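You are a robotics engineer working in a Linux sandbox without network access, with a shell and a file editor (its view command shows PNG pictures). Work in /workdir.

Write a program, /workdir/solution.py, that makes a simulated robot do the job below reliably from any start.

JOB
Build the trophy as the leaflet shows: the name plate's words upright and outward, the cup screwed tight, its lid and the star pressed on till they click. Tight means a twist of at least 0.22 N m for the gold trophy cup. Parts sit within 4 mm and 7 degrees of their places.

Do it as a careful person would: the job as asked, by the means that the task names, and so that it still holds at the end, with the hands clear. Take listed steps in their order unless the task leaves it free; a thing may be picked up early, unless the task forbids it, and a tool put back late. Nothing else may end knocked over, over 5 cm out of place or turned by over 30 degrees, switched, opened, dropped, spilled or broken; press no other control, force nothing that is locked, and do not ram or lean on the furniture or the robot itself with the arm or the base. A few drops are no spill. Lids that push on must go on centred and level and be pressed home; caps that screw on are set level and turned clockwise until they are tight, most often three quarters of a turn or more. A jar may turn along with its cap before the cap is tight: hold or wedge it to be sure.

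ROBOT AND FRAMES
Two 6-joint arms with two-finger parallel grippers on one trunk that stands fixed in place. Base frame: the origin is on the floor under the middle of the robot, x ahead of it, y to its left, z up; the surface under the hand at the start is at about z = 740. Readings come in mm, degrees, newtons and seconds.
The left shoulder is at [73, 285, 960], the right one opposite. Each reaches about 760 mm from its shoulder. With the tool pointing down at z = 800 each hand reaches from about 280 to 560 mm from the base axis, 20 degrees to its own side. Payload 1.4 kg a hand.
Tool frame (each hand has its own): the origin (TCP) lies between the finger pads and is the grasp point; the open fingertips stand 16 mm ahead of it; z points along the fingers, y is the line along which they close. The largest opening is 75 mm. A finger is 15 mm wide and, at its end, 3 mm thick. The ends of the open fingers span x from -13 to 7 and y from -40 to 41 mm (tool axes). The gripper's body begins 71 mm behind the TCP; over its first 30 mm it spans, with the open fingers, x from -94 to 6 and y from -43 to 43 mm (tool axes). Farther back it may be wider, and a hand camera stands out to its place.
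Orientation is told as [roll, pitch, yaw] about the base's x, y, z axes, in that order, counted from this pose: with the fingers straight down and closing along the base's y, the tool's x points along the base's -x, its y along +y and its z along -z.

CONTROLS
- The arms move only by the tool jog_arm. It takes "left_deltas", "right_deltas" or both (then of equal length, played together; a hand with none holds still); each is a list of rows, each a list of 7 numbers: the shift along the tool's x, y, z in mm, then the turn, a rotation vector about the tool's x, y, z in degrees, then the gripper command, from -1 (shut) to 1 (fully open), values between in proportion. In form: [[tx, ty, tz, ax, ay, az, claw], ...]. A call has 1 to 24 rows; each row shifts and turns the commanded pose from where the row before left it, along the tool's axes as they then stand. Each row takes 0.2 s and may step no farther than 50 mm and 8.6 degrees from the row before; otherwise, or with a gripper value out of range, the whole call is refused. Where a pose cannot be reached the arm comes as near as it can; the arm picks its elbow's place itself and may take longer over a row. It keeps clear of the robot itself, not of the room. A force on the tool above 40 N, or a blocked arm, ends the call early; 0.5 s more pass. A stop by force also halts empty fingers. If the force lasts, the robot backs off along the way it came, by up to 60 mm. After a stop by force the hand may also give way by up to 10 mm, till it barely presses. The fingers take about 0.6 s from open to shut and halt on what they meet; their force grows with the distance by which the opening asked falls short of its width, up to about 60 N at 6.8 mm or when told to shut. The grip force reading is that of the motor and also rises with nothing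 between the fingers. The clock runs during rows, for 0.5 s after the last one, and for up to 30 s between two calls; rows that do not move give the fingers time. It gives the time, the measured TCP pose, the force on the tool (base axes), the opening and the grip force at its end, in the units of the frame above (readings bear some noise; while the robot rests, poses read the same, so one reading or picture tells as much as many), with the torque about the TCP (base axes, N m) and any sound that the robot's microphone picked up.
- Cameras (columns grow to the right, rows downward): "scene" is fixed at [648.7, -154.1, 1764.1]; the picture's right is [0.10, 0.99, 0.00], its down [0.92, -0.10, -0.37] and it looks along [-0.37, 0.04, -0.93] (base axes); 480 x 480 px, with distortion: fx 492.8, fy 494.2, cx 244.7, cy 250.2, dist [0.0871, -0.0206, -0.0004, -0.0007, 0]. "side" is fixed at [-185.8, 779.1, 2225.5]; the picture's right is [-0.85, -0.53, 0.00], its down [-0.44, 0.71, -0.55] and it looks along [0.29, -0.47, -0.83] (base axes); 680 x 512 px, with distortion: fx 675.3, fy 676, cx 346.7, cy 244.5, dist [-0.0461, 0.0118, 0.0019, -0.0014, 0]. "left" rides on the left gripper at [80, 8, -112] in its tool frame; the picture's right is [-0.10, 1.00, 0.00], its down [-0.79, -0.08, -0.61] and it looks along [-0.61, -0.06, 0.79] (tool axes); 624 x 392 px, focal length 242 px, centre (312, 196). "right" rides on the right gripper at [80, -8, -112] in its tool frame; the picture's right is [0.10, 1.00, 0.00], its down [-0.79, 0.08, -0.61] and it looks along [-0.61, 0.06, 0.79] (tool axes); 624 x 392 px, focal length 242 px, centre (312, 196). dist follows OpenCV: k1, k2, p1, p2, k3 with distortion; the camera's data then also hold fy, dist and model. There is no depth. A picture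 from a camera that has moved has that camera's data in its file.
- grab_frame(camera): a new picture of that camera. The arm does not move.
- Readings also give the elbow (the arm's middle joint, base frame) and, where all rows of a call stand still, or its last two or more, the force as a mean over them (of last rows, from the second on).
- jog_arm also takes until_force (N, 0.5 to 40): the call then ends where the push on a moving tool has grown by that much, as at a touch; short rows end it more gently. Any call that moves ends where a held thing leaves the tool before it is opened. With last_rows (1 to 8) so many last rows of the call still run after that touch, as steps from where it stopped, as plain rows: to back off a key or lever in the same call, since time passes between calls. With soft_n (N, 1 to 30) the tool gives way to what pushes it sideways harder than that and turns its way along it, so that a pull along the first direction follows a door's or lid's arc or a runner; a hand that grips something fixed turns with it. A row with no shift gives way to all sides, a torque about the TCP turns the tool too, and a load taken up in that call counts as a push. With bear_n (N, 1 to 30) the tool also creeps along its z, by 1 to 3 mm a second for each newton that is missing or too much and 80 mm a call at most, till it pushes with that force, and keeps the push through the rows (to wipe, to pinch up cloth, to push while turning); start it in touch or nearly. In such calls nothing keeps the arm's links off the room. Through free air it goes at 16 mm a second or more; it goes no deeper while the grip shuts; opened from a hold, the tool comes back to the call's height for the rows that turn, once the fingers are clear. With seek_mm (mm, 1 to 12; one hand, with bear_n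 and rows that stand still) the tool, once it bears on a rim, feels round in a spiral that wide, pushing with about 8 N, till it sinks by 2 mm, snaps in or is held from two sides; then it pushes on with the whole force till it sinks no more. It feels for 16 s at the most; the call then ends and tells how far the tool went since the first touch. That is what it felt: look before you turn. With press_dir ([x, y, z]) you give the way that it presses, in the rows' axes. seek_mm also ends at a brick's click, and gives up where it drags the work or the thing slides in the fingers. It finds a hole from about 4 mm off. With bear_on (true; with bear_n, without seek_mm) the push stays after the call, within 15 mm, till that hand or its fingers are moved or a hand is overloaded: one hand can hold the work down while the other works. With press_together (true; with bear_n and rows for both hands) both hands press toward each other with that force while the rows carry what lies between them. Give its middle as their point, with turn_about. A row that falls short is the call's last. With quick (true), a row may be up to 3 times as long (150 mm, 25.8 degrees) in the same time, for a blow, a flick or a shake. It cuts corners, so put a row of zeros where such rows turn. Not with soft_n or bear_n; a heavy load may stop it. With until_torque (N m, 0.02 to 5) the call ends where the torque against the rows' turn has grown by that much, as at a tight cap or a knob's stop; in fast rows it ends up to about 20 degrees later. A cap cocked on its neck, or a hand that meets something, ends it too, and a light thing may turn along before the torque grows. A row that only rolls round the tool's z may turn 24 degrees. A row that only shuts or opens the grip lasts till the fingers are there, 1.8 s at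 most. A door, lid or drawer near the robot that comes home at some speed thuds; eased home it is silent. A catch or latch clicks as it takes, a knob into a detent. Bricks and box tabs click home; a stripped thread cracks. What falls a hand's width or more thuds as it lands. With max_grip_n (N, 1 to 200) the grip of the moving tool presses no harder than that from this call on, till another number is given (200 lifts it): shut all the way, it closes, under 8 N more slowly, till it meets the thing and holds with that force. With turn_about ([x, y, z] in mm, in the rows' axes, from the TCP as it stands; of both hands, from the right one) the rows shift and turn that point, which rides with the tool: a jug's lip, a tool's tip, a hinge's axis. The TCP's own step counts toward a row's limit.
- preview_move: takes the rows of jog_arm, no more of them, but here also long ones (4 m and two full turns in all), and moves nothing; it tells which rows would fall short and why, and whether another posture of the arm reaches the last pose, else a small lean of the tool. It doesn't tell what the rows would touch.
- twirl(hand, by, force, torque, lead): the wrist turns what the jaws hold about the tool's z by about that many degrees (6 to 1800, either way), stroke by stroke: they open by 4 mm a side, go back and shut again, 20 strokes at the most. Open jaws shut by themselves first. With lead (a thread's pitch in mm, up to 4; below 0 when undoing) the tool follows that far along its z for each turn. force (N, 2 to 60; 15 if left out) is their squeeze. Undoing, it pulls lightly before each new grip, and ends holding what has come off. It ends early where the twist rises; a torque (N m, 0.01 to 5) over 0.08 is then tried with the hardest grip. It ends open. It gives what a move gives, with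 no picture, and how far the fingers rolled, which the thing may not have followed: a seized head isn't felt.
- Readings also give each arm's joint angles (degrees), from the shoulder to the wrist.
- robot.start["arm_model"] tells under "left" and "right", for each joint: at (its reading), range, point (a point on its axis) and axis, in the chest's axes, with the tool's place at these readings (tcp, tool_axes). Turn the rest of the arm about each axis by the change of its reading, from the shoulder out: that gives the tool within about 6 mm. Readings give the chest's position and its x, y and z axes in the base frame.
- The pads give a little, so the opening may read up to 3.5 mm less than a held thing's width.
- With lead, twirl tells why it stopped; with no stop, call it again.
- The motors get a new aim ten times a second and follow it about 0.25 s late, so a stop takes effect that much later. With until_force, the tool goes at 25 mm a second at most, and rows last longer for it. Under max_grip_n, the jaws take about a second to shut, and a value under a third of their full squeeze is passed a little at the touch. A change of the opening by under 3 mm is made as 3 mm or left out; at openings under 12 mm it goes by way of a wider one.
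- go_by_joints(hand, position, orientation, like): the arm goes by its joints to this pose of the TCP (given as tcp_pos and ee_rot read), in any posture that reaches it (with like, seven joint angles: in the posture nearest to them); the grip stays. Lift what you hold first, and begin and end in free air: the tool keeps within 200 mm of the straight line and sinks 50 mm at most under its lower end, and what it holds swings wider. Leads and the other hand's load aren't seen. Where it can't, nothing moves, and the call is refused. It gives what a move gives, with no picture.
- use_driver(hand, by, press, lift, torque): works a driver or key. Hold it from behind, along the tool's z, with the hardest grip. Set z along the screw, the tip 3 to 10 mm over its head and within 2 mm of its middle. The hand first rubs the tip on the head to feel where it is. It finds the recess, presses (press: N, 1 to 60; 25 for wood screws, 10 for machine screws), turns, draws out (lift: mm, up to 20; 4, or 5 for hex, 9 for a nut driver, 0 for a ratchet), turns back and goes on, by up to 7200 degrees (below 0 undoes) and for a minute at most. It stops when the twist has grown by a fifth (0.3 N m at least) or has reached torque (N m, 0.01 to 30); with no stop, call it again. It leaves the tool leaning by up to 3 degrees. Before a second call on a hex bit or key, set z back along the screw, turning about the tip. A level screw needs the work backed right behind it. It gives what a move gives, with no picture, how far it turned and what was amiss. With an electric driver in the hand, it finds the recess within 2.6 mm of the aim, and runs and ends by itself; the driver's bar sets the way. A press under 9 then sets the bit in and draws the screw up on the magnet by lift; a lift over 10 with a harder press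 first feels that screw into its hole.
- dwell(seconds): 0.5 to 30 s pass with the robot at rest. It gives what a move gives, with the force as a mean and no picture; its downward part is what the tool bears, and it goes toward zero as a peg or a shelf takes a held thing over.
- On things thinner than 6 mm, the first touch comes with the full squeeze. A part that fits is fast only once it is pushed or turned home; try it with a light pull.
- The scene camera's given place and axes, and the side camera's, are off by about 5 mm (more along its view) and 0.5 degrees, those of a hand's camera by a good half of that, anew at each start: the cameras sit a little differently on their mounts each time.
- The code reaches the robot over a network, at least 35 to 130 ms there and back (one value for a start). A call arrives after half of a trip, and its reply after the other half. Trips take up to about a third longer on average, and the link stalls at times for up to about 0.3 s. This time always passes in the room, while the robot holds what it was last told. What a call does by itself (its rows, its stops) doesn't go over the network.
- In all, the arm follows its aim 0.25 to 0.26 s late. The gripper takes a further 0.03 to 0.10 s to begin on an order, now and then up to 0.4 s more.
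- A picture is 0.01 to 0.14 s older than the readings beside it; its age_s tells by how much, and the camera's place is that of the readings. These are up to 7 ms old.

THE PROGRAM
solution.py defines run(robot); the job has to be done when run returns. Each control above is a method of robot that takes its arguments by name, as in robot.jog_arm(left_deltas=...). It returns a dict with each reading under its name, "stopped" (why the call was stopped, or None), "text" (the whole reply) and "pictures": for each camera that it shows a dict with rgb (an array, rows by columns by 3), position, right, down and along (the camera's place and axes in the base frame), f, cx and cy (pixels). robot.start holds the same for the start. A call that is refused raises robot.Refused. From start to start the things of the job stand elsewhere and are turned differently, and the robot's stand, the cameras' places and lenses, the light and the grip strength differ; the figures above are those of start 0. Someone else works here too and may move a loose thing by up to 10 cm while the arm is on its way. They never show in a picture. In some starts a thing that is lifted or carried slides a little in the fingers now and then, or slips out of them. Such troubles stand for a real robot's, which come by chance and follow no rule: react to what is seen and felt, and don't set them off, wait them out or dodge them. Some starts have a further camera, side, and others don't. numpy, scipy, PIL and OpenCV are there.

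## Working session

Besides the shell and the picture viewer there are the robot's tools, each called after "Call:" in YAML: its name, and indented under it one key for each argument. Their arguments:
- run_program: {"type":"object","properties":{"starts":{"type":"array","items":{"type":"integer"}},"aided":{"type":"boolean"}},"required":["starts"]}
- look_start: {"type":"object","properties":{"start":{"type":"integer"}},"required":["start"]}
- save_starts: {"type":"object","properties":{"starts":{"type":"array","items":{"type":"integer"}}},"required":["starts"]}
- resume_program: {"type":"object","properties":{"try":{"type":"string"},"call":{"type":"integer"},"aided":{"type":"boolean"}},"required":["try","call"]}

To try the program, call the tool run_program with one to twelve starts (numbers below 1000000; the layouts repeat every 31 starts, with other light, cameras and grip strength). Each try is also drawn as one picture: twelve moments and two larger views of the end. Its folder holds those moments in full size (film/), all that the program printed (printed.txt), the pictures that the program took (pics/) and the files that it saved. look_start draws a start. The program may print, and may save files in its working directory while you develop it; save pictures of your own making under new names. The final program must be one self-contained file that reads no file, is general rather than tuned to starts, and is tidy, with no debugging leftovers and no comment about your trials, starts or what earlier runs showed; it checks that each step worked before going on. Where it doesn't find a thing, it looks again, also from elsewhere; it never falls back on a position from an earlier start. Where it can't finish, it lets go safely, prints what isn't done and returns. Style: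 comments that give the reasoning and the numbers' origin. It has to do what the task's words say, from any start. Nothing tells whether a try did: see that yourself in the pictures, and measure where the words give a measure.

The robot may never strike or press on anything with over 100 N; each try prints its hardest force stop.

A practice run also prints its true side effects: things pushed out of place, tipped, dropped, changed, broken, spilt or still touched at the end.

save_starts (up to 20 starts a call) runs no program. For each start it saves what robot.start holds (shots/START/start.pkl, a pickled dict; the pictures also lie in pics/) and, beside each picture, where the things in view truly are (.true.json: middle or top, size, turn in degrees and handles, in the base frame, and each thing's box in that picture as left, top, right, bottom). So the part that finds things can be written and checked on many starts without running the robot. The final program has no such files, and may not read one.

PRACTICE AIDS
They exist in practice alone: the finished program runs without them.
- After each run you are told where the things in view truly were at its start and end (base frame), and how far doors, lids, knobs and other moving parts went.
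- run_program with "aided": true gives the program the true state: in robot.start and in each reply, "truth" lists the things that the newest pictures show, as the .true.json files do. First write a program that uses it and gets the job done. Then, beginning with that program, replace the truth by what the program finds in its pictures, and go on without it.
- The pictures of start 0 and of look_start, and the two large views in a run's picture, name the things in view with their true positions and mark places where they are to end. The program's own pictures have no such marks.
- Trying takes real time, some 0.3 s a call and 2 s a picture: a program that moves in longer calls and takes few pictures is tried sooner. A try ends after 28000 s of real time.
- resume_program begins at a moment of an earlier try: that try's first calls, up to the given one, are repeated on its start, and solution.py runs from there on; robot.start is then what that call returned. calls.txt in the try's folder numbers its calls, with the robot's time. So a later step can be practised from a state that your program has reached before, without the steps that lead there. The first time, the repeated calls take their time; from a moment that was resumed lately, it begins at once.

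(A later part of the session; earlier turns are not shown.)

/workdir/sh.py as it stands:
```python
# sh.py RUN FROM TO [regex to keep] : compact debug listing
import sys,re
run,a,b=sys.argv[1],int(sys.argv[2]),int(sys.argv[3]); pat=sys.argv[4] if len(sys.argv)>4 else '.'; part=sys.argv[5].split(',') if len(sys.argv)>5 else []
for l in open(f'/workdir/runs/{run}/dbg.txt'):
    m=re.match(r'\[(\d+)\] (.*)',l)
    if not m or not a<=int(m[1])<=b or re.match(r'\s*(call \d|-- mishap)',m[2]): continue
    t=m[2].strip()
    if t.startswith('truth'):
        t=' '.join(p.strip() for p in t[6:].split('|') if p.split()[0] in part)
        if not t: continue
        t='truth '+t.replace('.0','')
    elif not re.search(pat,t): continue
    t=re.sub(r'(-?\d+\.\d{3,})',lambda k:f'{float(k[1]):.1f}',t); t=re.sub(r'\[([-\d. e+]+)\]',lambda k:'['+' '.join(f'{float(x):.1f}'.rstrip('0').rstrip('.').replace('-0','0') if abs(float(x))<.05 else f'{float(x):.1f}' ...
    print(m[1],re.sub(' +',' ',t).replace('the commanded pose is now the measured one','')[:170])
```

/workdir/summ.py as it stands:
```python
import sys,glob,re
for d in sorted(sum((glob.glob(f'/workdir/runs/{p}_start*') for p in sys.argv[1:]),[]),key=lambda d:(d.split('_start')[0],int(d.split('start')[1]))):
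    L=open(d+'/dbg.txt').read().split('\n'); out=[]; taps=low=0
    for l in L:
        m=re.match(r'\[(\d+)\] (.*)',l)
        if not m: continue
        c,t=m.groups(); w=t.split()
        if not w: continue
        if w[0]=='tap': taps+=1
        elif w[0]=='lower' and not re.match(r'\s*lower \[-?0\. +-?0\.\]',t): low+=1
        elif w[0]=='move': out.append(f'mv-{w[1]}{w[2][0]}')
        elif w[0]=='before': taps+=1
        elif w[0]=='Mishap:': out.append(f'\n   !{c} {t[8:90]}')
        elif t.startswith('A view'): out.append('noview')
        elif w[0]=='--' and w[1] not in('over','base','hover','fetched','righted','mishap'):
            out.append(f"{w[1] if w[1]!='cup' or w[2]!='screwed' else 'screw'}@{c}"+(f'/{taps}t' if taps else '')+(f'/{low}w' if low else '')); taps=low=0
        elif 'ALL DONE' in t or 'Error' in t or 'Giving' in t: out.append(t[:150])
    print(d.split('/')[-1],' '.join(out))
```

Call:
run_program:
  starts: [53,85,117,149,182,186,224,260,292,336,370,387]
  aided: true

```text
start 53: the program ran to its end; ended at 1475 s after 902 calls; force stops 0; side effects: none; picture: runs/071_start53/film.png
truly, at the start (base frame, mm): trophy base middle [458.0, 76.0, 824.0], turned 112.0 degrees; silver name plate middle [676.0, -111.0, 763.0], turned -173.0 degrees; white marble drum middle [410.0, -73.0, 749.0], turned 65.0 degrees; gold column dish middle [275.0, -71.0, 746.0], turned -26.0 degrees; blue column middle [507.0, -245.0, 775.0], turned -147.0 degrees; silver column top middle [384.0, -412.0, 748.0], turned 143.0 degrees; gold cup stem middle [621.0, 100.0, 754.0], turned 3.0 degrees; gold trophy cup middle [251.0, -291.0, 769.0], turned 34.0 degrees; gold cup lid middle [348.0, -243.0, 755.0], turned -144.0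 degrees; red star middle [555.0, -30.0, 746.0], turned -126.0 degrees; parts stand middle [651.0, -115.0, 747.0], turned -173.0 degrees; leaflet middle [635.0, -409.0, 873.0], turned -136.0 degrees
truly, at the end (base frame, mm): trophy base middle [264.0, -484.0, 824.0], turned 47.0 degrees; silver name plate middle [297.0, -514.0, 764.0], turned 47.0 degrees; white marble drum middle [262.0, -483.0, 779.0], turned -97.0 degrees; gold column dish middle [262.0, -483.0, 794.0], turned 153.0 degrees; blue column middle [261.0, -483.0, 827.0], turned 76.0 degrees; silver column top middle [262.0, -483.0, 863.0], turned 20.0 degrees; gold cup stem middle [262.0, -482.0, 885.0], turned 163.0 degrees; gold trophy cup middle [262.0, -482.0, 928.0], turned -18.0 degrees; gold cup lid middle [262.0, -482.0, 966.0], turned 159.0 degrees; red star middle [262.0, -482.0, 998.0], turned -132.0 degrees; leaflet middle [635.0, -409.0, 873.0], turned -136.0 degrees
ALL DONE

start 85: the program ran to its end; ended at 1306 s after 741 calls; force stops 0; side effects: none; picture: runs/071_start85/film.png
truly, at the start (base frame, mm): trophy base middle [436.0, -9.0, 824.0], turned 46.0 degrees; silver name plate middle [514.0, 200.0, 763.0], turned -92.0 degrees; white marble drum middle [402.0, 153.0, 749.0], turned -134.0 degrees; gold column dish middle [633.0, -56.0, 746.0], turned -81.0 degrees; blue column middle [477.0, 299.0, 775.0], turned -23.0 degrees; silver column top middle [437.0, -230.0, 748.0], turned 62.0 degrees; gold cup stem middle [320.0, 197.0, 754.0], turned -7.0 degrees; gold trophy cup middle [306.0, -91.0, 769.0], turned 157.0 degrees; gold cup lid middle [392.0, -403.0, 755.0], turned 2.0 degrees; red star middle [617.0, -195.0, 746.0],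 turned -93.0 degrees; parts stand middle [513.0, 175.0, 747.0], turned -92.0 degrees
truly, at the end (base frame, mm): trophy base middle [293.0, 42.0, 824.0], turned 37.0 degrees; silver name plate middle [320.0, 7.0, 764.0], turned 37.0 degrees; white marble drum middle [292.0, 44.0, 779.0], turned 23.0 degrees; gold column dish middle [291.0, 44.0, 794.0], turned 89.0 degrees; blue column middle [291.0, 43.0, 827.0], turned 115.0 degrees; silver column top middle [292.0, 44.0, 864.0], turned -103.0 degrees; gold cup stem middle [292.0, 44.0, 885.0], turned 138.0 degrees; gold trophy cup middle [292.0, 44.0, 928.0], turned 148.0 degrees; gold cup lid middle [292.0, 44.0, 966.0], turned 71.0 degrees; red star middle [292.0, 44.0, 998.0], turned -144.0 degrees; parts stand middle [511.0, 176.0, 747.0], turned -92.0 degrees
ALL DONE

start 117: the program ran to its end; ended at 1203 s after 689 calls; force stops 0; side effects: none; picture: runs/071_start117/film.png
truly, at the start (base frame, mm): trophy base middle [494.0, -17.0, 824.0], turned -119.0 degrees; silver name plate middle [566.0, 164.0, 763.0], turned -93.0 degrees; white marble drum middle [471.0, 122.0, 749.0], turned 126.0 degrees; gold column dish middle [372.0, -61.0, 746.0], turned -44.0 degrees; blue column middle [409.0, 228.0, 775.0], turned -96.0 degrees; silver column top middle [493.0, -284.0, 748.0], turned 34.0 degrees; gold cup stem middle [459.0, 315.0, 754.0], turned 39.0 degrees; gold trophy cup middle [619.0, -77.0, 769.0], turned 119.0 degrees; gold cup lid middle [516.0, -191.0, 755.0], turned 84.0 degrees; red star middle [345.0, -161.0, 746.0], turned 46.0 degrees; parts stand middle [565.0, 139.0, 747.0], turned -93.0 degrees
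truly, at the end (base frame, mm): trophy base middle [355.0, -369.0, 824.0], turned 82.0 degrees; silver name plate middle [399.0, -374.0, 764.0], turned 82.0 degrees; white marble drum middle [352.0, -369.0, 779.0], turned -48.0 degrees; gold column dish middle [353.0, -369.0, 794.0], turned 152.0 degrees; blue column middle [353.0, -368.0, 827.0], turned 59.0 degrees; silver column top middle [353.0, -369.0, 863.0], turned -99.0 degrees; gold cup stem middle [352.0, -368.0, 885.0], turned 169.0 degrees; gold trophy cup middle [352.0, -368.0, 928.0], turned 121.0 degrees; gold cup lid middle [352.0, -368.0, 966.0], turned 61.0 degrees; red star middle [352.0, -368.0, 998.0], turned -98.0 degrees
ALL DONE

start 149: the program ran to its end; ended at 1256 s after 744 calls; force stops 0; side effects: none; picture: runs/071_start149/film.png
truly, at the start (base frame, mm): trophy base middle [405.0, 18.0, 824.0], turned 56.0 degrees; silver name plate middle [599.0, 150.0, 763.0], turned -88.0 degrees; white marble drum middle [523.0, 87.0, 749.0], turned -87.0 degrees; gold column dish middle [414.0, -143.0, 746.0], turned -51.0 degrees; blue column middle [473.0, 342.0, 775.0], turned -118.0 degrees; silver column top middle [503.0, -220.0, 748.0], turned 16.0 degrees; gold cup stem middle [399.0, 211.0, 754.0], turned 32.0 degrees; gold trophy cup middle [573.0, -98.0, 769.0], turned 56.0 degrees; gold cup lid middle [614.0, -351.0, 755.0], turned 50.0 degrees; red star middle [343.0, 313.0, 746.0], turned -8.0 degrees; parts stand middle [601.0, 125.0, 747.0], turned -88.0 degrees
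truly, at the end (base frame, mm): trophy base middle [367.0, -308.0, 824.0], turned 93.0 degrees; silver name plate middle [411.0, -305.0, 764.0], turned 93.0 degrees; white marble drum middle [364.0, -307.0, 779.0], turned 125.0 degrees; gold column dish middle [365.0, -308.0, 794.0], turned -152.0 degrees; blue column middle [364.0, -308.0, 827.0], turned 59.0 degrees; silver column top middle [364.0, -307.0, 864.0], turned -80.0 degrees; gold cup stem middle [364.0, -308.0, 885.0], turned -147.0 degrees; gold trophy cup middle [364.0, -308.0, 928.0], turned 115.0 degrees; gold cup lid middle [364.0, -308.0, 966.0], turned 53.0 degrees; red star middle [364.0, -308.0, 998.0], turned -87.0 degrees
ALL DONE

start 182: the program ran to its end; ended at 1270 s after 748 calls; force stops 0; side effects: none; picture: runs/071_start182/film.png
truly, at the start (base frame, mm): trophy base middle [433.0, -155.0, 824.0], turned 10.0 degrees; silver name plate middle [610.0, 102.0, 763.0], turned -69.0 degrees; white marble drum middle [495.0, 13.0, 749.0], turned 94.0 degrees; gold column dish middle [571.0, -337.0, 746.0], turned -9.0 degrees; blue column middle [528.0, 127.0, 775.0], turned -143.0 degrees; silver column top middle [438.0, -399.0, 748.0], turned -147.0 degrees; gold cup stem middle [540.0, 248.0, 754.0], turned -47.0 degrees; gold trophy cup middle [565.0, -95.0, 769.0], turned -162.0 degrees; gold cup lid middle [624.0, -229.0, 755.0], turned -148.0 degrees; red star middle [663.0, -103.0, 746.0], turned -80.0 degrees; parts stand middle [620.0, 79.0, 747.0], turned -69.0 degrees
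truly, at the end (base frame, mm): trophy base middle [366.0, -145.0, 824.0], turned 123.0 degrees; silver name plate middle [403.0, -119.0, 764.0], turned 123.0 degrees; white marble drum middle [364.0, -146.0, 779.0], turned -10.0 degrees; gold column dish middle [364.0, -145.0, 794.0], turned -38.0 degrees; blue column middle [364.0, -146.0, 827.0], turned 65.0 degrees; silver column top middle [364.0, -146.0, 864.0], turned 162.0 degrees; gold cup stem middle [364.0, -146.0, 885.0], turned 134.0 degrees; gold trophy cup middle [364.0, -146.0, 928.0], turned -103.0 degrees; gold cup lid middle [364.0, -146.0, 966.0], turned -126.0 degrees; red star middle [364.0, -146.0, 998.0], turned -54.0 degrees
ALL DONE

start 186: the program ran to its end; ended at 1110 s after 645 calls; force stops 0; side effects: none; picture: runs/071_start186/film.png
truly, at the start (base frame, mm): trophy base middle [336.0, -165.0, 824.0], turned -98.0 degrees; silver name plate middle [467.0, 98.0, 763.0], turned -94.0 degrees; white marble drum middle [492.0, -93.0, 749.0], turned -76.0 degrees; gold column dish middle [357.0, -427.0, 746.0], turned -138.0 degrees; blue column middle [388.0, -14.0, 775.0], turned -54.0 degrees; silver column top middle [494.0, -198.0, 748.0], turned 39.0 degrees; gold cup stem middle [370.0, 119.0, 754.0], turned 31.0 degrees; gold trophy cup middle [231.0, -478.0, 769.0], turned -164.0 degrees; gold cup lid middle [263.0, -345.0, 755.0], turned -144.0 degrees; red star middle [226.0, 285.0, 746.0], turned -9.0 degrees; parts stand middle [466.0, 73.0, 747.0], turned -94.0 degrees; leaflet middle [663.0, -20.0, 873.0], turned -90.0 degrees; stock carton middle [710.0, 420.0, 785.0], turned -97.0 degrees
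truly, at the end (base frame, mm): trophy base middle [307.0, -162.0, 824.0], turned 120.0 degrees; silver name plate middle [345.0, -139.0, 764.0], turned 120.0 degrees; white marble drum middle [305.0, -163.0, 779.0], turned 169.0 degrees; gold column dish middle [305.0, -163.0, 794.0], turned -161.0 degrees; blue column middle [305.0, -164.0, 827.0], turned -165.0 degrees; silver column top middle [305.0, -164.0, 863.0], turned -49.0 degrees; gold cup stem middle [305.0, -164.0, 885.0], turned -104.0 degrees; gold trophy cup middle [305.0, -164.0, 928.0], turned -37.0 degrees; gold cup lid middle [305.0, -164.0, 966.0], turned -55.0 degrees; red star middle [305.0, -164.0, 998.0], turned -60.0 degrees
ALL DONE

start 224: the program ran to its end; ended at 1217 s after 680 calls; force stops 0; side effects: none; picture: runs/071_start224/film.png
truly, at the start (base frame, mm): trophy base middle [500.0, -76.0, 824.0], turned -135.0 degrees; silver name plate middle [705.0, 24.0, 763.0], turned -120.0 degrees; white marble drum middle [520.0, 194.0, 749.0], turned -67.0 degrees; gold column dish middle [486.0, -213.0, 746.0], turned 164.0 degrees; blue column middle [610.0, -115.0, 775.0], turned -48.0 degrees; silver column top middle [354.0, -416.0, 748.0], turned -174.0 degrees; gold cup stem middle [430.0, -153.0, 754.0], turned 48.0 degrees; gold trophy cup middle [554.0, 46.0, 769.0], turned -149.0 degrees; gold cup lid middle [344.0, 4.0, 755.0], turned 115.0 degrees; red star middle [375.0, -92.0, 746.0], turned -45.0 degrees; parts stand middle [693.0, 2.0, 747.0], turned -120.0 degrees
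truly, at the end (base frame, mm): trophy base middle [249.0, -122.0, 824.0], turned 135.0 degrees; silver name plate middle [280.0, -91.0, 764.0], turned 135.0 degrees; white marble drum middle [246.0, -124.0, 779.0], turned -113.0 degrees; gold column dish middle [246.0, -124.0, 794.0], turned 146.0 degrees; blue column middle [247.0, -124.0, 827.0], turned -67.0 degrees; silver column top middle [247.0, -124.0, 864.0], turned -165.0 degrees; gold cup stem middle [247.0, -124.0, 885.0], turned 10.0 degrees; gold trophy cup middle [247.0, -124.0, 928.0], turned -21.0 degrees; gold cup lid middle [247.0, -124.0, 967.0], turned 132.0 degrees; red star middle [247.0, -124.0, 998.0], turned -43.0 degrees; ribbon spool middle [382.0, -693.0, 754.0], turned -128.0 degrees
ALL DONE

start 260: the program ran to its end; ended at 1094 s after 631 calls; force stops 0; side effects: none; picture: runs/071_start260/film.png
truly, at the start (base frame, mm): trophy base middle [529.0, -82.0, 824.0], turned 22.0 degrees; silver name plate middle [574.0, 159.0, 763.0], turned -75.0 degrees; white marble drum middle [326.0, 222.0, 749.0], turned -86.0 degrees; gold column dish middle [443.0, 43.0, 746.0], turned -104.0 degrees; blue column middle [536.0, 362.0, 775.0], turned 158.0 degrees; silver column top middle [401.0, -125.0, 748.0], turned -68.0 degrees; gold cup stem middle [329.0, -21.0, 754.0], turned 33.0 degrees; gold trophy cup middle [471.0, -226.0, 769.0], turned 165.0 degrees; gold cup lid middle [286.0, -260.0, 755.0], turned 143.0 degrees; red star middle [381.0, 326.0, 746.0], turned 140.0 degrees; parts stand middle [581.0, 135.0, 747.0], turned -75.0 degrees
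truly, at the end (base frame, mm): trophy base middle [241.0, -125.0, 824.0], turned 157.0 degrees; silver name plate middle [257.0, -84.0, 764.0], turned 158.0 degrees; white marble drum middle [240.0, -127.0, 779.0], turned -124.0 degrees; gold column dish middle [240.0, -127.0, 794.0], turned -115.0 degrees; blue column middle [240.0, -126.0, 827.0], turned 72.0 degrees; silver column top middle [240.0, -127.0, 864.0], turned -85.0 degrees; gold cup stem middle [240.0, -127.0, 885.0], turned -32.0 degrees; gold trophy cup middle [240.0, -127.0, 928.0], turned -38.0 degrees; gold cup lid middle [240.0, -127.0, 967.0], turned 135.0 degrees; red star middle [240.0, -127.0, 998.0], turned -21.0 degrees
ALL DONE

start 292: the program ran to its end; ended at 1261 s after 706 calls; force stops 0; side effects: none; picture: runs/071_start292/film.png
truly, at the start (base frame, mm): trophy base middle [587.0, 61.0, 824.0], turned -32.0 degrees; silver name plate middle [577.0, 260.0, 763.0], turned -88.0 degrees; white marble drum middle [483.0, 336.0, 749.0], turned 107.0 degrees; gold column dish middle [548.0, -61.0, 746.0], turned 89.0 degrees; blue column middle [475.0, 133.0, 775.0], turned 23.0 degrees; silver column top middle [560.0, -187.0, 748.0], turned -173.0 degrees; gold cup stem middle [351.0, 108.0, 754.0], turned 27.0 degrees; gold trophy cup middle [388.0, -242.0, 769.0], turned 19.0 degrees; gold cup lid middle [572.0, -286.0, 755.0], turned -120.0 degrees; red star middle [677.0, 272.0, 746.0], turned -20.0 degrees; parts stand middle [578.0, 235.0, 747.0], turned -88.0 degrees
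truly, at the end (base frame, mm): trophy base middle [356.0, -119.0, 824.0], turned 128.0 degrees; silver name plate middle [391.0, -92.0, 764.0], turned 128.0 degrees; white marble drum middle [354.0, -120.0, 779.0], turned -36.0 degrees; gold column dish middle [354.0, -121.0, 794.0], turned 6.0 degrees; blue column middle [354.0, -120.0, 827.0], turned -80.0 degrees; silver column top middle [354.0, -121.0, 863.0], turned 111.0 degrees; gold cup stem middle [354.0, -121.0, 885.0], turned -100.0 degrees; gold trophy cup middle [354.0, -120.0, 928.0], turned 97.0 degrees; gold cup lid middle [354.0, -120.0, 966.0], turned -83.0 degrees; red star middle [354.0, -120.0, 998.0], turned -52.0 degrees; parts stand middle [576.0, 235.0, 747.0], turned -88.0 degrees
ALL DONE

start 336: the program ran to its end; ended at 1346 s after 754 calls; force stops 0; side effects: none; picture: runs/071_start336/film.png
truly, at the start (base frame, mm): trophy base middle [504.0, 24.0, 824.0], turned 69.0 degrees; silver name plate middle [643.0, 153.0, 763.0], turned -86.0 degrees; white marble drum middle [627.0, -74.0, 749.0], turned 137.0 degrees; gold column dish middle [588.0, -285.0, 746.0], turned 134.0 degrees; blue column middle [458.0, 239.0, 775.0], turned 123.0 degrees; silver column top middle [497.0, -308.0, 748.0], turned -97.0 degrees; gold cup stem middle [420.0, 165.0, 754.0], turned 101.0 degrees; gold trophy cup middle [501.0, -166.0, 769.0], turned 90.0 degrees; gold cup lid middle [371.0, -176.0, 755.0], turned 12.0 degrees; red star middle [430.0, -86.0, 746.0], turned -98.0 degrees; parts stand middle [645.0, 128.0, 747.0], turned -86.0 degrees
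truly, at the end (base frame, mm): trophy base middle [355.0, -405.0, 824.0], turned 68.0 degrees; silver name plate middle [396.0, -422.0, 764.0], turned 68.0 degrees; white marble drum middle [353.0, -404.0, 779.0], turned 38.0 degrees; gold column dish middle [353.0, -405.0, 794.0], turned 36.0 degrees; blue column middle [353.0, -405.0, 827.0], turned -86.0 degrees; silver column top middle [353.0, -405.0, 864.0], turned 156.0 degrees; gold cup stem middle [352.0, -405.0, 885.0], turned -71.0 degrees; gold trophy cup middle [353.0, -404.0, 928.0], turned 140.0 degrees; gold cup lid middle [353.0, -404.0, 967.0], turned -24.0 degrees; red star middle [353.0, -404.0, 998.0], turned -112.0 degrees
ALL DONE

start 370: the program ran to its end; ended at 1284 s after 741 calls; force stops 0; side effects: none; picture: runs/071_start370/film.png
truly, at the start (base frame, mm): trophy base middle [476.0, -185.0, 824.0], turned -135.0 degrees; silver name plate middle [565.0, 153.0, 763.0], turned -80.0 degrees; white marble drum middle [387.0, 117.0, 749.0], turned -70.0 degrees; gold column dish middle [495.0, 140.0, 746.0], turned -91.0 degrees; blue column middle [418.0, 296.0, 775.0], turned -74.0 degrees; silver column top middle [583.0, -16.0, 748.0], turned 46.0 degrees; gold cup stem middle [638.0, 202.0, 754.0], turned -7.0 degrees; gold trophy cup middle [368.0, -57.0, 769.0], turned -163.0 degrees; gold cup lid middle [591.0, -330.0, 755.0], turned 101.0 degrees; red star middle [588.0, -109.0, 746.0], turned -24.0 degrees; parts stand middle [570.0, 128.0, 747.0], turned -80.0 degrees
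truly, at the end (base frame, mm): trophy base middle [348.0, -181.0, 824.0], turned 115.0 degrees; silver name plate middle [388.0, -163.0, 764.0], turned 115.0 degrees; white marble drum middle [346.0, -182.0, 779.0], turned -179.0 degrees; gold column dish middle [346.0, -182.0, 794.0], turned 161.0 degrees; blue column middle [346.0, -183.0, 827.0], turned 111.0 degrees; silver column top middle [346.0, -183.0, 863.0], turned -58.0 degrees; gold cup stem middle [346.0, -183.0, 885.0], turned -178.0 degrees; gold trophy cup middle [346.0, -182.0, 928.0], turned -121.0 degrees; gold cup lid middle [346.0, -182.0, 966.0], turned 126.0 degrees; red star middle [346.0, -182.0, 998.0], turned -64.0 degrees
ALL DONE

start 387: the program ran to its end; ended at 1285 s after 741 calls; force stops 0; side effects: none; picture: runs/071_start387/film.png
truly, at the start (base frame, mm): trophy base middle [409.0, -252.0, 824.0], turned 159.0 degrees; silver name plate middle [551.0, 11.0, 763.0], turned -107.0 degrees; white marble drum middle [505.0, 168.0, 749.0], turned -26.0 degrees; gold column dish middle [397.0, -393.0, 746.0], turned 169.0 degrees; blue column middle [418.0, -41.0, 775.0], turned 162.0 degrees; silver column top middle [687.0, -446.0, 748.0], turned 174.0 degrees; gold cup stem middle [427.0, 174.0, 754.0], turned -158.0 degrees; gold trophy cup middle [549.0, -442.0, 769.0], turned -178.0 degrees; gold cup lid middle [634.0, -197.0, 755.0], turned -80.0 degrees; red star middle [539.0, -317.0, 746.0], turned 157.0 degrees
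truly, at the end (base frame, mm): trophy base middle [357.0, -178.0, 824.0], turned 114.0 degrees; silver name plate middle [398.0, -159.0, 764.0], turned 114.0 degrees; white marble drum middle [355.0, -178.0, 779.0], turned 176.0 degrees; gold column dish middle [355.0, -178.0, 794.0], turned 116.0 degrees; blue column middle [356.0, -178.0, 827.0], turned 43.0 degrees; silver column top middle [355.0, -179.0, 863.0], turned 131.0 degrees; gold cup stem middle [355.0, -179.0, 885.0], turned 47.0 degrees; gold trophy cup middle [355.0, -179.0, 928.0], turned -90.0 degrees; gold cup lid middle [355.0, -179.0, 966.0], turned -70.0 degrees; red star middle [355.0, -179.0, 998.0], turned -64.0 degrees
ALL DONE
```

```bash
cd /workdir && python summ.py 071 && cp -r src tmp/src_071
```

```text
071_start53 kit@55 mv-basel name@124/2t mv-baser drum@188/4t dish@225/2t column@256 top@290/2t mv-steml 
   !294 the stem is not where it was. mv-steml 
   !329 the fingers did not close on the stem as they should. mv-steml stem@411/2t/3w cup@459/7t screw@614 lid@681/2t mv-starl met@735 star@894/30t ALL DONE
071_start85 kit@55 mv-basel name@109/1t drum@146/2t mv-dishl dish@206/2t column@237 mv-topl top@295/2t/2w stem@330/2t cup@368/4t screw@524 mv-lidr lid@613/2t mv-starr 
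   !626 the star is not where it was. mv-starr met@693 star@733/4t ALL DONE
071_start117 kit@55 name@86/1t mv-baser drum@149/2t dish@186/2t mv-columnl column@240 top@274/2t mv-steml stem@330/2t mv-cupr cup@398/6t screw@553 lid@613/2t met@644 star@681/2t ALL DONE
071_start149 kit@55 mv-basel name@110/1t mv-baser mv-druml drum@193/2t dish@258/7t/5w mv-columnl column@311 top@345/2t mv-steml stem@400/2t cup@429/2t screw@585 mv-lidr lid@670/2t met@698 star@736/2t ALL DONE
071_start182 kit@55 mv-baser name@111/1t drum@151/2t dish@189/2t mv-columnl column@241 top@293/6t mv-steml stem@348/2t cup@408/10t screw@565 mv-lidr lid@651/2t mv-starr met@702 star@740/3t ALL DONE
071_start186 kit@55 mv-baser name@108/1t drum@144/2t dish@180/2t column@211 top@266/7t stem@304/2t/2w cup@334/2t screw@492 lid@559/2t met@589 star@637/4t ALL DONE
071_start224 kit@55 mv-baser name@108/1t mv-drumr drum@171/2t dish@208/2t column@238 top@274/2t stem@306/2t mv-cupr cup@358/3t screw@513 lid@579/2t met@610 star@672/8t ALL DONE
071_start260 kit@55 mv-baser name@110/1t drum@153/2t dish@190/2t mv-columnl column@239 top@280/4t stem@315/2t cup@353/4t screw@508 lid@548/2t met@578 star@623/4t ALL DONE
071_start292 kit@55 mv-basel name@114/1t mv-druml drum@172/2t dish@208/2t mv-columnr column@269 top@309/2t/4w stem@347/2t/4w cup@390/5t screw@544 lid@615/2t mv-starl met@663 star@698/2t ALL DONE
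071_start336 kit@55 mv-baser name@112/1t mv-baser mv-drumr drum@194/2t dish@231/2t mv-columnl 
   !245 the left arm stopped: stopped in row 23 (left hand): the held thing left the tool; met@281 column@315 top@347/2t stem@381/2t cup@413/3t screw@568 
   !601 the lid is not where it was. lid@659/2t mv-starr met@709 star@747/3t ALL DONE
071_start370 kit@55 mv-baser name@106/1t drum@143/2t mv-dishl 
   !147 the dish is not where it was. dish@200/2t mv-columnl column@253 mv-topr top@321/4t/2w mv-steml stem@378/2t cup@422/6t screw@573 lid@638/2t mv-starr met@688 star@733/4t ALL DONE
071_start387 kit@55 mv-baser 
   !58 the base is not where it was. mv-baser name@124/1t mv-druml drum@182/2t dish@214/2t column@240 mv-topr top@299/2t mv-steml stem@367/4t/3w cup@400/3t screw@557 mv-lidr lid@641/2t mv-starr met@694 star@733/3t ALL DONE
```

```bash
cd /workdir && python sh.py 071_start53 735 894 'tap|hold|head|sight base' | head -80
```

```text
751 hold star 0.76 [-1.1 0.4 1.2] [0.3 -0.5 1.6] 34.7
755 hold star 0.76 [-0.2 0.3 0.1] [-0.7 -0.4 -0.3] 34.7
755 sight base 0.76 0.8 [-0.2 0.6 3] [-0.1 0.1 0]
755 head 0.78 [-0.3 0.5 0.6]
760 hold star 0.74 [-0.1 -0.1 0.4] [0.1 0.2 -0.2] 34.7
760 sight base 0.72 0.66 [0 -1 3.3] [-0.3 0.1 0.1]
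760 head 0.77 [-0.6 0.6 0.9]
764 tap [3.3 3.8] [5.7 2.4 7.5] [6.2 2.1 -0.8] [0.5 -1 2.7]
766 tap [-0.7 0.2] [-0.8 0.5 2.2] [1.9 -1.4 -1.3] [-0.6 1 3.7]
770 tap [-1.1 0.7] [-1 1 1.4] [1.1 0 -2.4] [1.1 -1.3 1.2]
771 hold star 0.75 [0.3 0 -0.2] [-0.1 0.5 -0.2] 34.7
775 tap [-1.5 -0.4] [-1.1 -0.5 2] [0.9 -1.4 -1.3] [0 0.3 4.2]
776 hold star 0.74 [-0.1 -0.1 0.2] [0.1 0.2 -0.1] 34.7
778 tap [-0.4 1.1] [-0.8 1.4 3] [2 -0.3 -1.6] [-0.3 -0.9 3.2]
779 hold star 0.75 [-0.1 0 0.1] [0 0 -0.1] 34.7
782 tap [-2.6 -0.2] [-2.5 -0.2 3.6] [0.4 -2.3 -1.3] [0 1.4 3]
783 hold star 0.75 [0.2 0.1 -0.1] [-0.2 0.3 0] 34.7
785 tap [-3.1 1.4] [-2.9 1 2.5] [0.8 -1.2 -1.9] [0.1 0.5 1.8]
786 hold star 0.74 [0.2 0 -0.1] [-0.1 0.5 -0.2] 34.7
790 tap [-1.1 2.7] [-0.2 2 1.6] [0.9 0.7 -1.9] [0.5 -0.8 1.4]
791 hold star 0.72 [-0.2 -0.2 0.2] [0.3 -0.2 0.2] 34.7
795 tap [0 2.1] [0.1 1.6 3.7] [2 -0.3 -1.8] [-0.5 0.3 1.8]
796 hold star 0.71 [-0.2 0 0.3] [0 -0.1 0.1] 34.7
800 tap [-2.9 0] [-2.3 -0.7 3.4] [-0.2 -1.6 -1.3] [-0.1 1.3 2.7]
801 hold star 0.75 [0.2 0.1 0] [-0.3 0.5 -0.4] 34.7
803 tap [-0.5 -0.4] [-0.6 -0.4 3.5] [1.9 -1.7 -1.6] [-1.2 0.3 3.3]
804 hold star 0.74 [-0.1 -0.1 0.2] [0.2 -0.1 0.1] 34.7
807 tap [0.1 2.7] [0.1 2.6 3.4] [2.8 0.4 -1.8] [-0.9 0.3 4]
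808 hold star 0.73 [-0.2 0 0.3] [0.1 -0.2 0.3] 34.7
811 tap [-3.8 2.9] [-3.4 2.8 3] [-1.1 1.1 -1.9] [-0.6 0.6 5.6]
812 hold star 0.7 [-0.1 0 0] [0.1 -0.1 0] 34.7
816 tap [-1.3 -1.1] [-0.8 -1.5 2.5] [1.3 -2.9 -1.9] [0.4 0.4 6.3]
817 hold star 0.72 [0.3 0 -0.3] [-0.2 0.3 -0.4] 34.7
820 tap [0.6 0.3] [0.8 0.1 2] [3.6 -1.5 -1.7] [-1 -0.2 5.4]
821 hold star 0.73 [0.1 0 0] [0.1 0.1 0.2] 34.7
825 tap [-4 -0.9] [-3.8 -1.6 3.7] [-1.3 -3.3 -1.7] [0.1 -0.7 4.8]
826 hold star 0.75 [0 0.1 0] [-0.1 0 0] 34.7
830 tap [-4.5 2] [-4.2 1.8 2.6] [-2.1 0.1 -1.8] [-0.7 0.3 4.8]
831 hold star 0.73 [0 -0.1 0] [0.1 0.1 0.1] 34.7
835 tap [-0.1 3.7] [0.7 2.9 2.7] [2.6 1.5 -1.8] [-0.2 0 3.3]
836 hold star 0.72 [-0.3 0.1 0.2] [-0.2 -0.2 -0.1] 34.7
840 tap [-2.9 4.3] [-3.1 4.1 2.5] [-0.1 2.5 -1.9] [0.5 0.7 3.6]
841 hold star 0.7 [0.1 0 0] [-0.1 0.1 -0.3] 34.7
845 tap [-0.2 -0.8] [-0.4 -0.8 1.8] [0.2 -1.3 -1.6] [-1.3 1.8 1.8]
846 hold star 0.7 [0 0 0] [-0.1 0.2 -0.2] 34.7
848 tap [0.5 -1.5] [-0.2 -1 2.6] [1.5 -2.2 -2.5] [-1 1.1 3.5]
849 hold star 0.74 [0.1 -0.1 -0.1] [0.1 0.3 -0.1] 34.7
851 tap [1 -1.7] [1.1 -1.9 3] [2.5 -3.1 -1.9] [-0.3 0.1 4]
852 hold star 0.74 [-0.2 0 0.2] [0.1 -0.3 0.5] 34.7
856 tap [2.1 1.3] [2.6 0.6 2.5] [3.1 -0.4 -2.2] [-1.5 0.2 3.1]
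857 hold star 0.72 [0.1 -0.1 0] [0.2 0.5 0] 34.7
860 tap [-1.4 -2.3] [-2.1 -1.6 2.7] [-0.6 -3.2 -2] [-0.7 1.7 3.3]
861 hold star 0.74 [0.1 0.1 -0.2] [-0.1 0 0] 34.7
864 tap [-2.3 2] [-2.8 2.3 2.6] [-1.2 1.1 -2.1] [-0.6 -0.6 7.1]
865 hold star 0.72 [-0.1 -0.1 0] [0.1 -0.2 0] 34.7
869 tap [-3.7 0.1] [-3.8 0 1.6] [-2.1 -0.8 -1.8] [-0.3 0.4 3]
870 hold star 0.73 [0.3 -0.1 -0.1] [0.1 0.5 0.1] 34.7
874 tap [-0.6 -3.1] [-0.1 -3.4 4.1] [0.6 -4.4 -2] [-1.1 0.5 5.4]
875 hold star 0.73 [-0.2 0.1 0.1] [-0.4 -0.3 -0.4] 34.7
878 tap [-0.3 4.2] [0.2 3.7 1.9] [1.4 2.9 -2.1] [-1 -0.2 5.1]
879 hold star 0.73 [0.3 -0.1 -0.1] [0.4 0.5 0.6] 34.7
883 tap [2.6 2.2] [2.6 1.9 2.6] [4.5 0.6 -1.9] [0.6 0.4 3.9]
884 hold star 0.7 [-0.2 0 0.2] [0.1 -0.2 0.4] 34.7
888 tap [2.2 -0.9] [1.4 -0.4 1.6] [1.9 -1.3 -7.5] [-1.5 0.5 -1]
894 sight base 0.74 0.68 [1.1 1.1 2.4] [-0.1 0 0.1]
```

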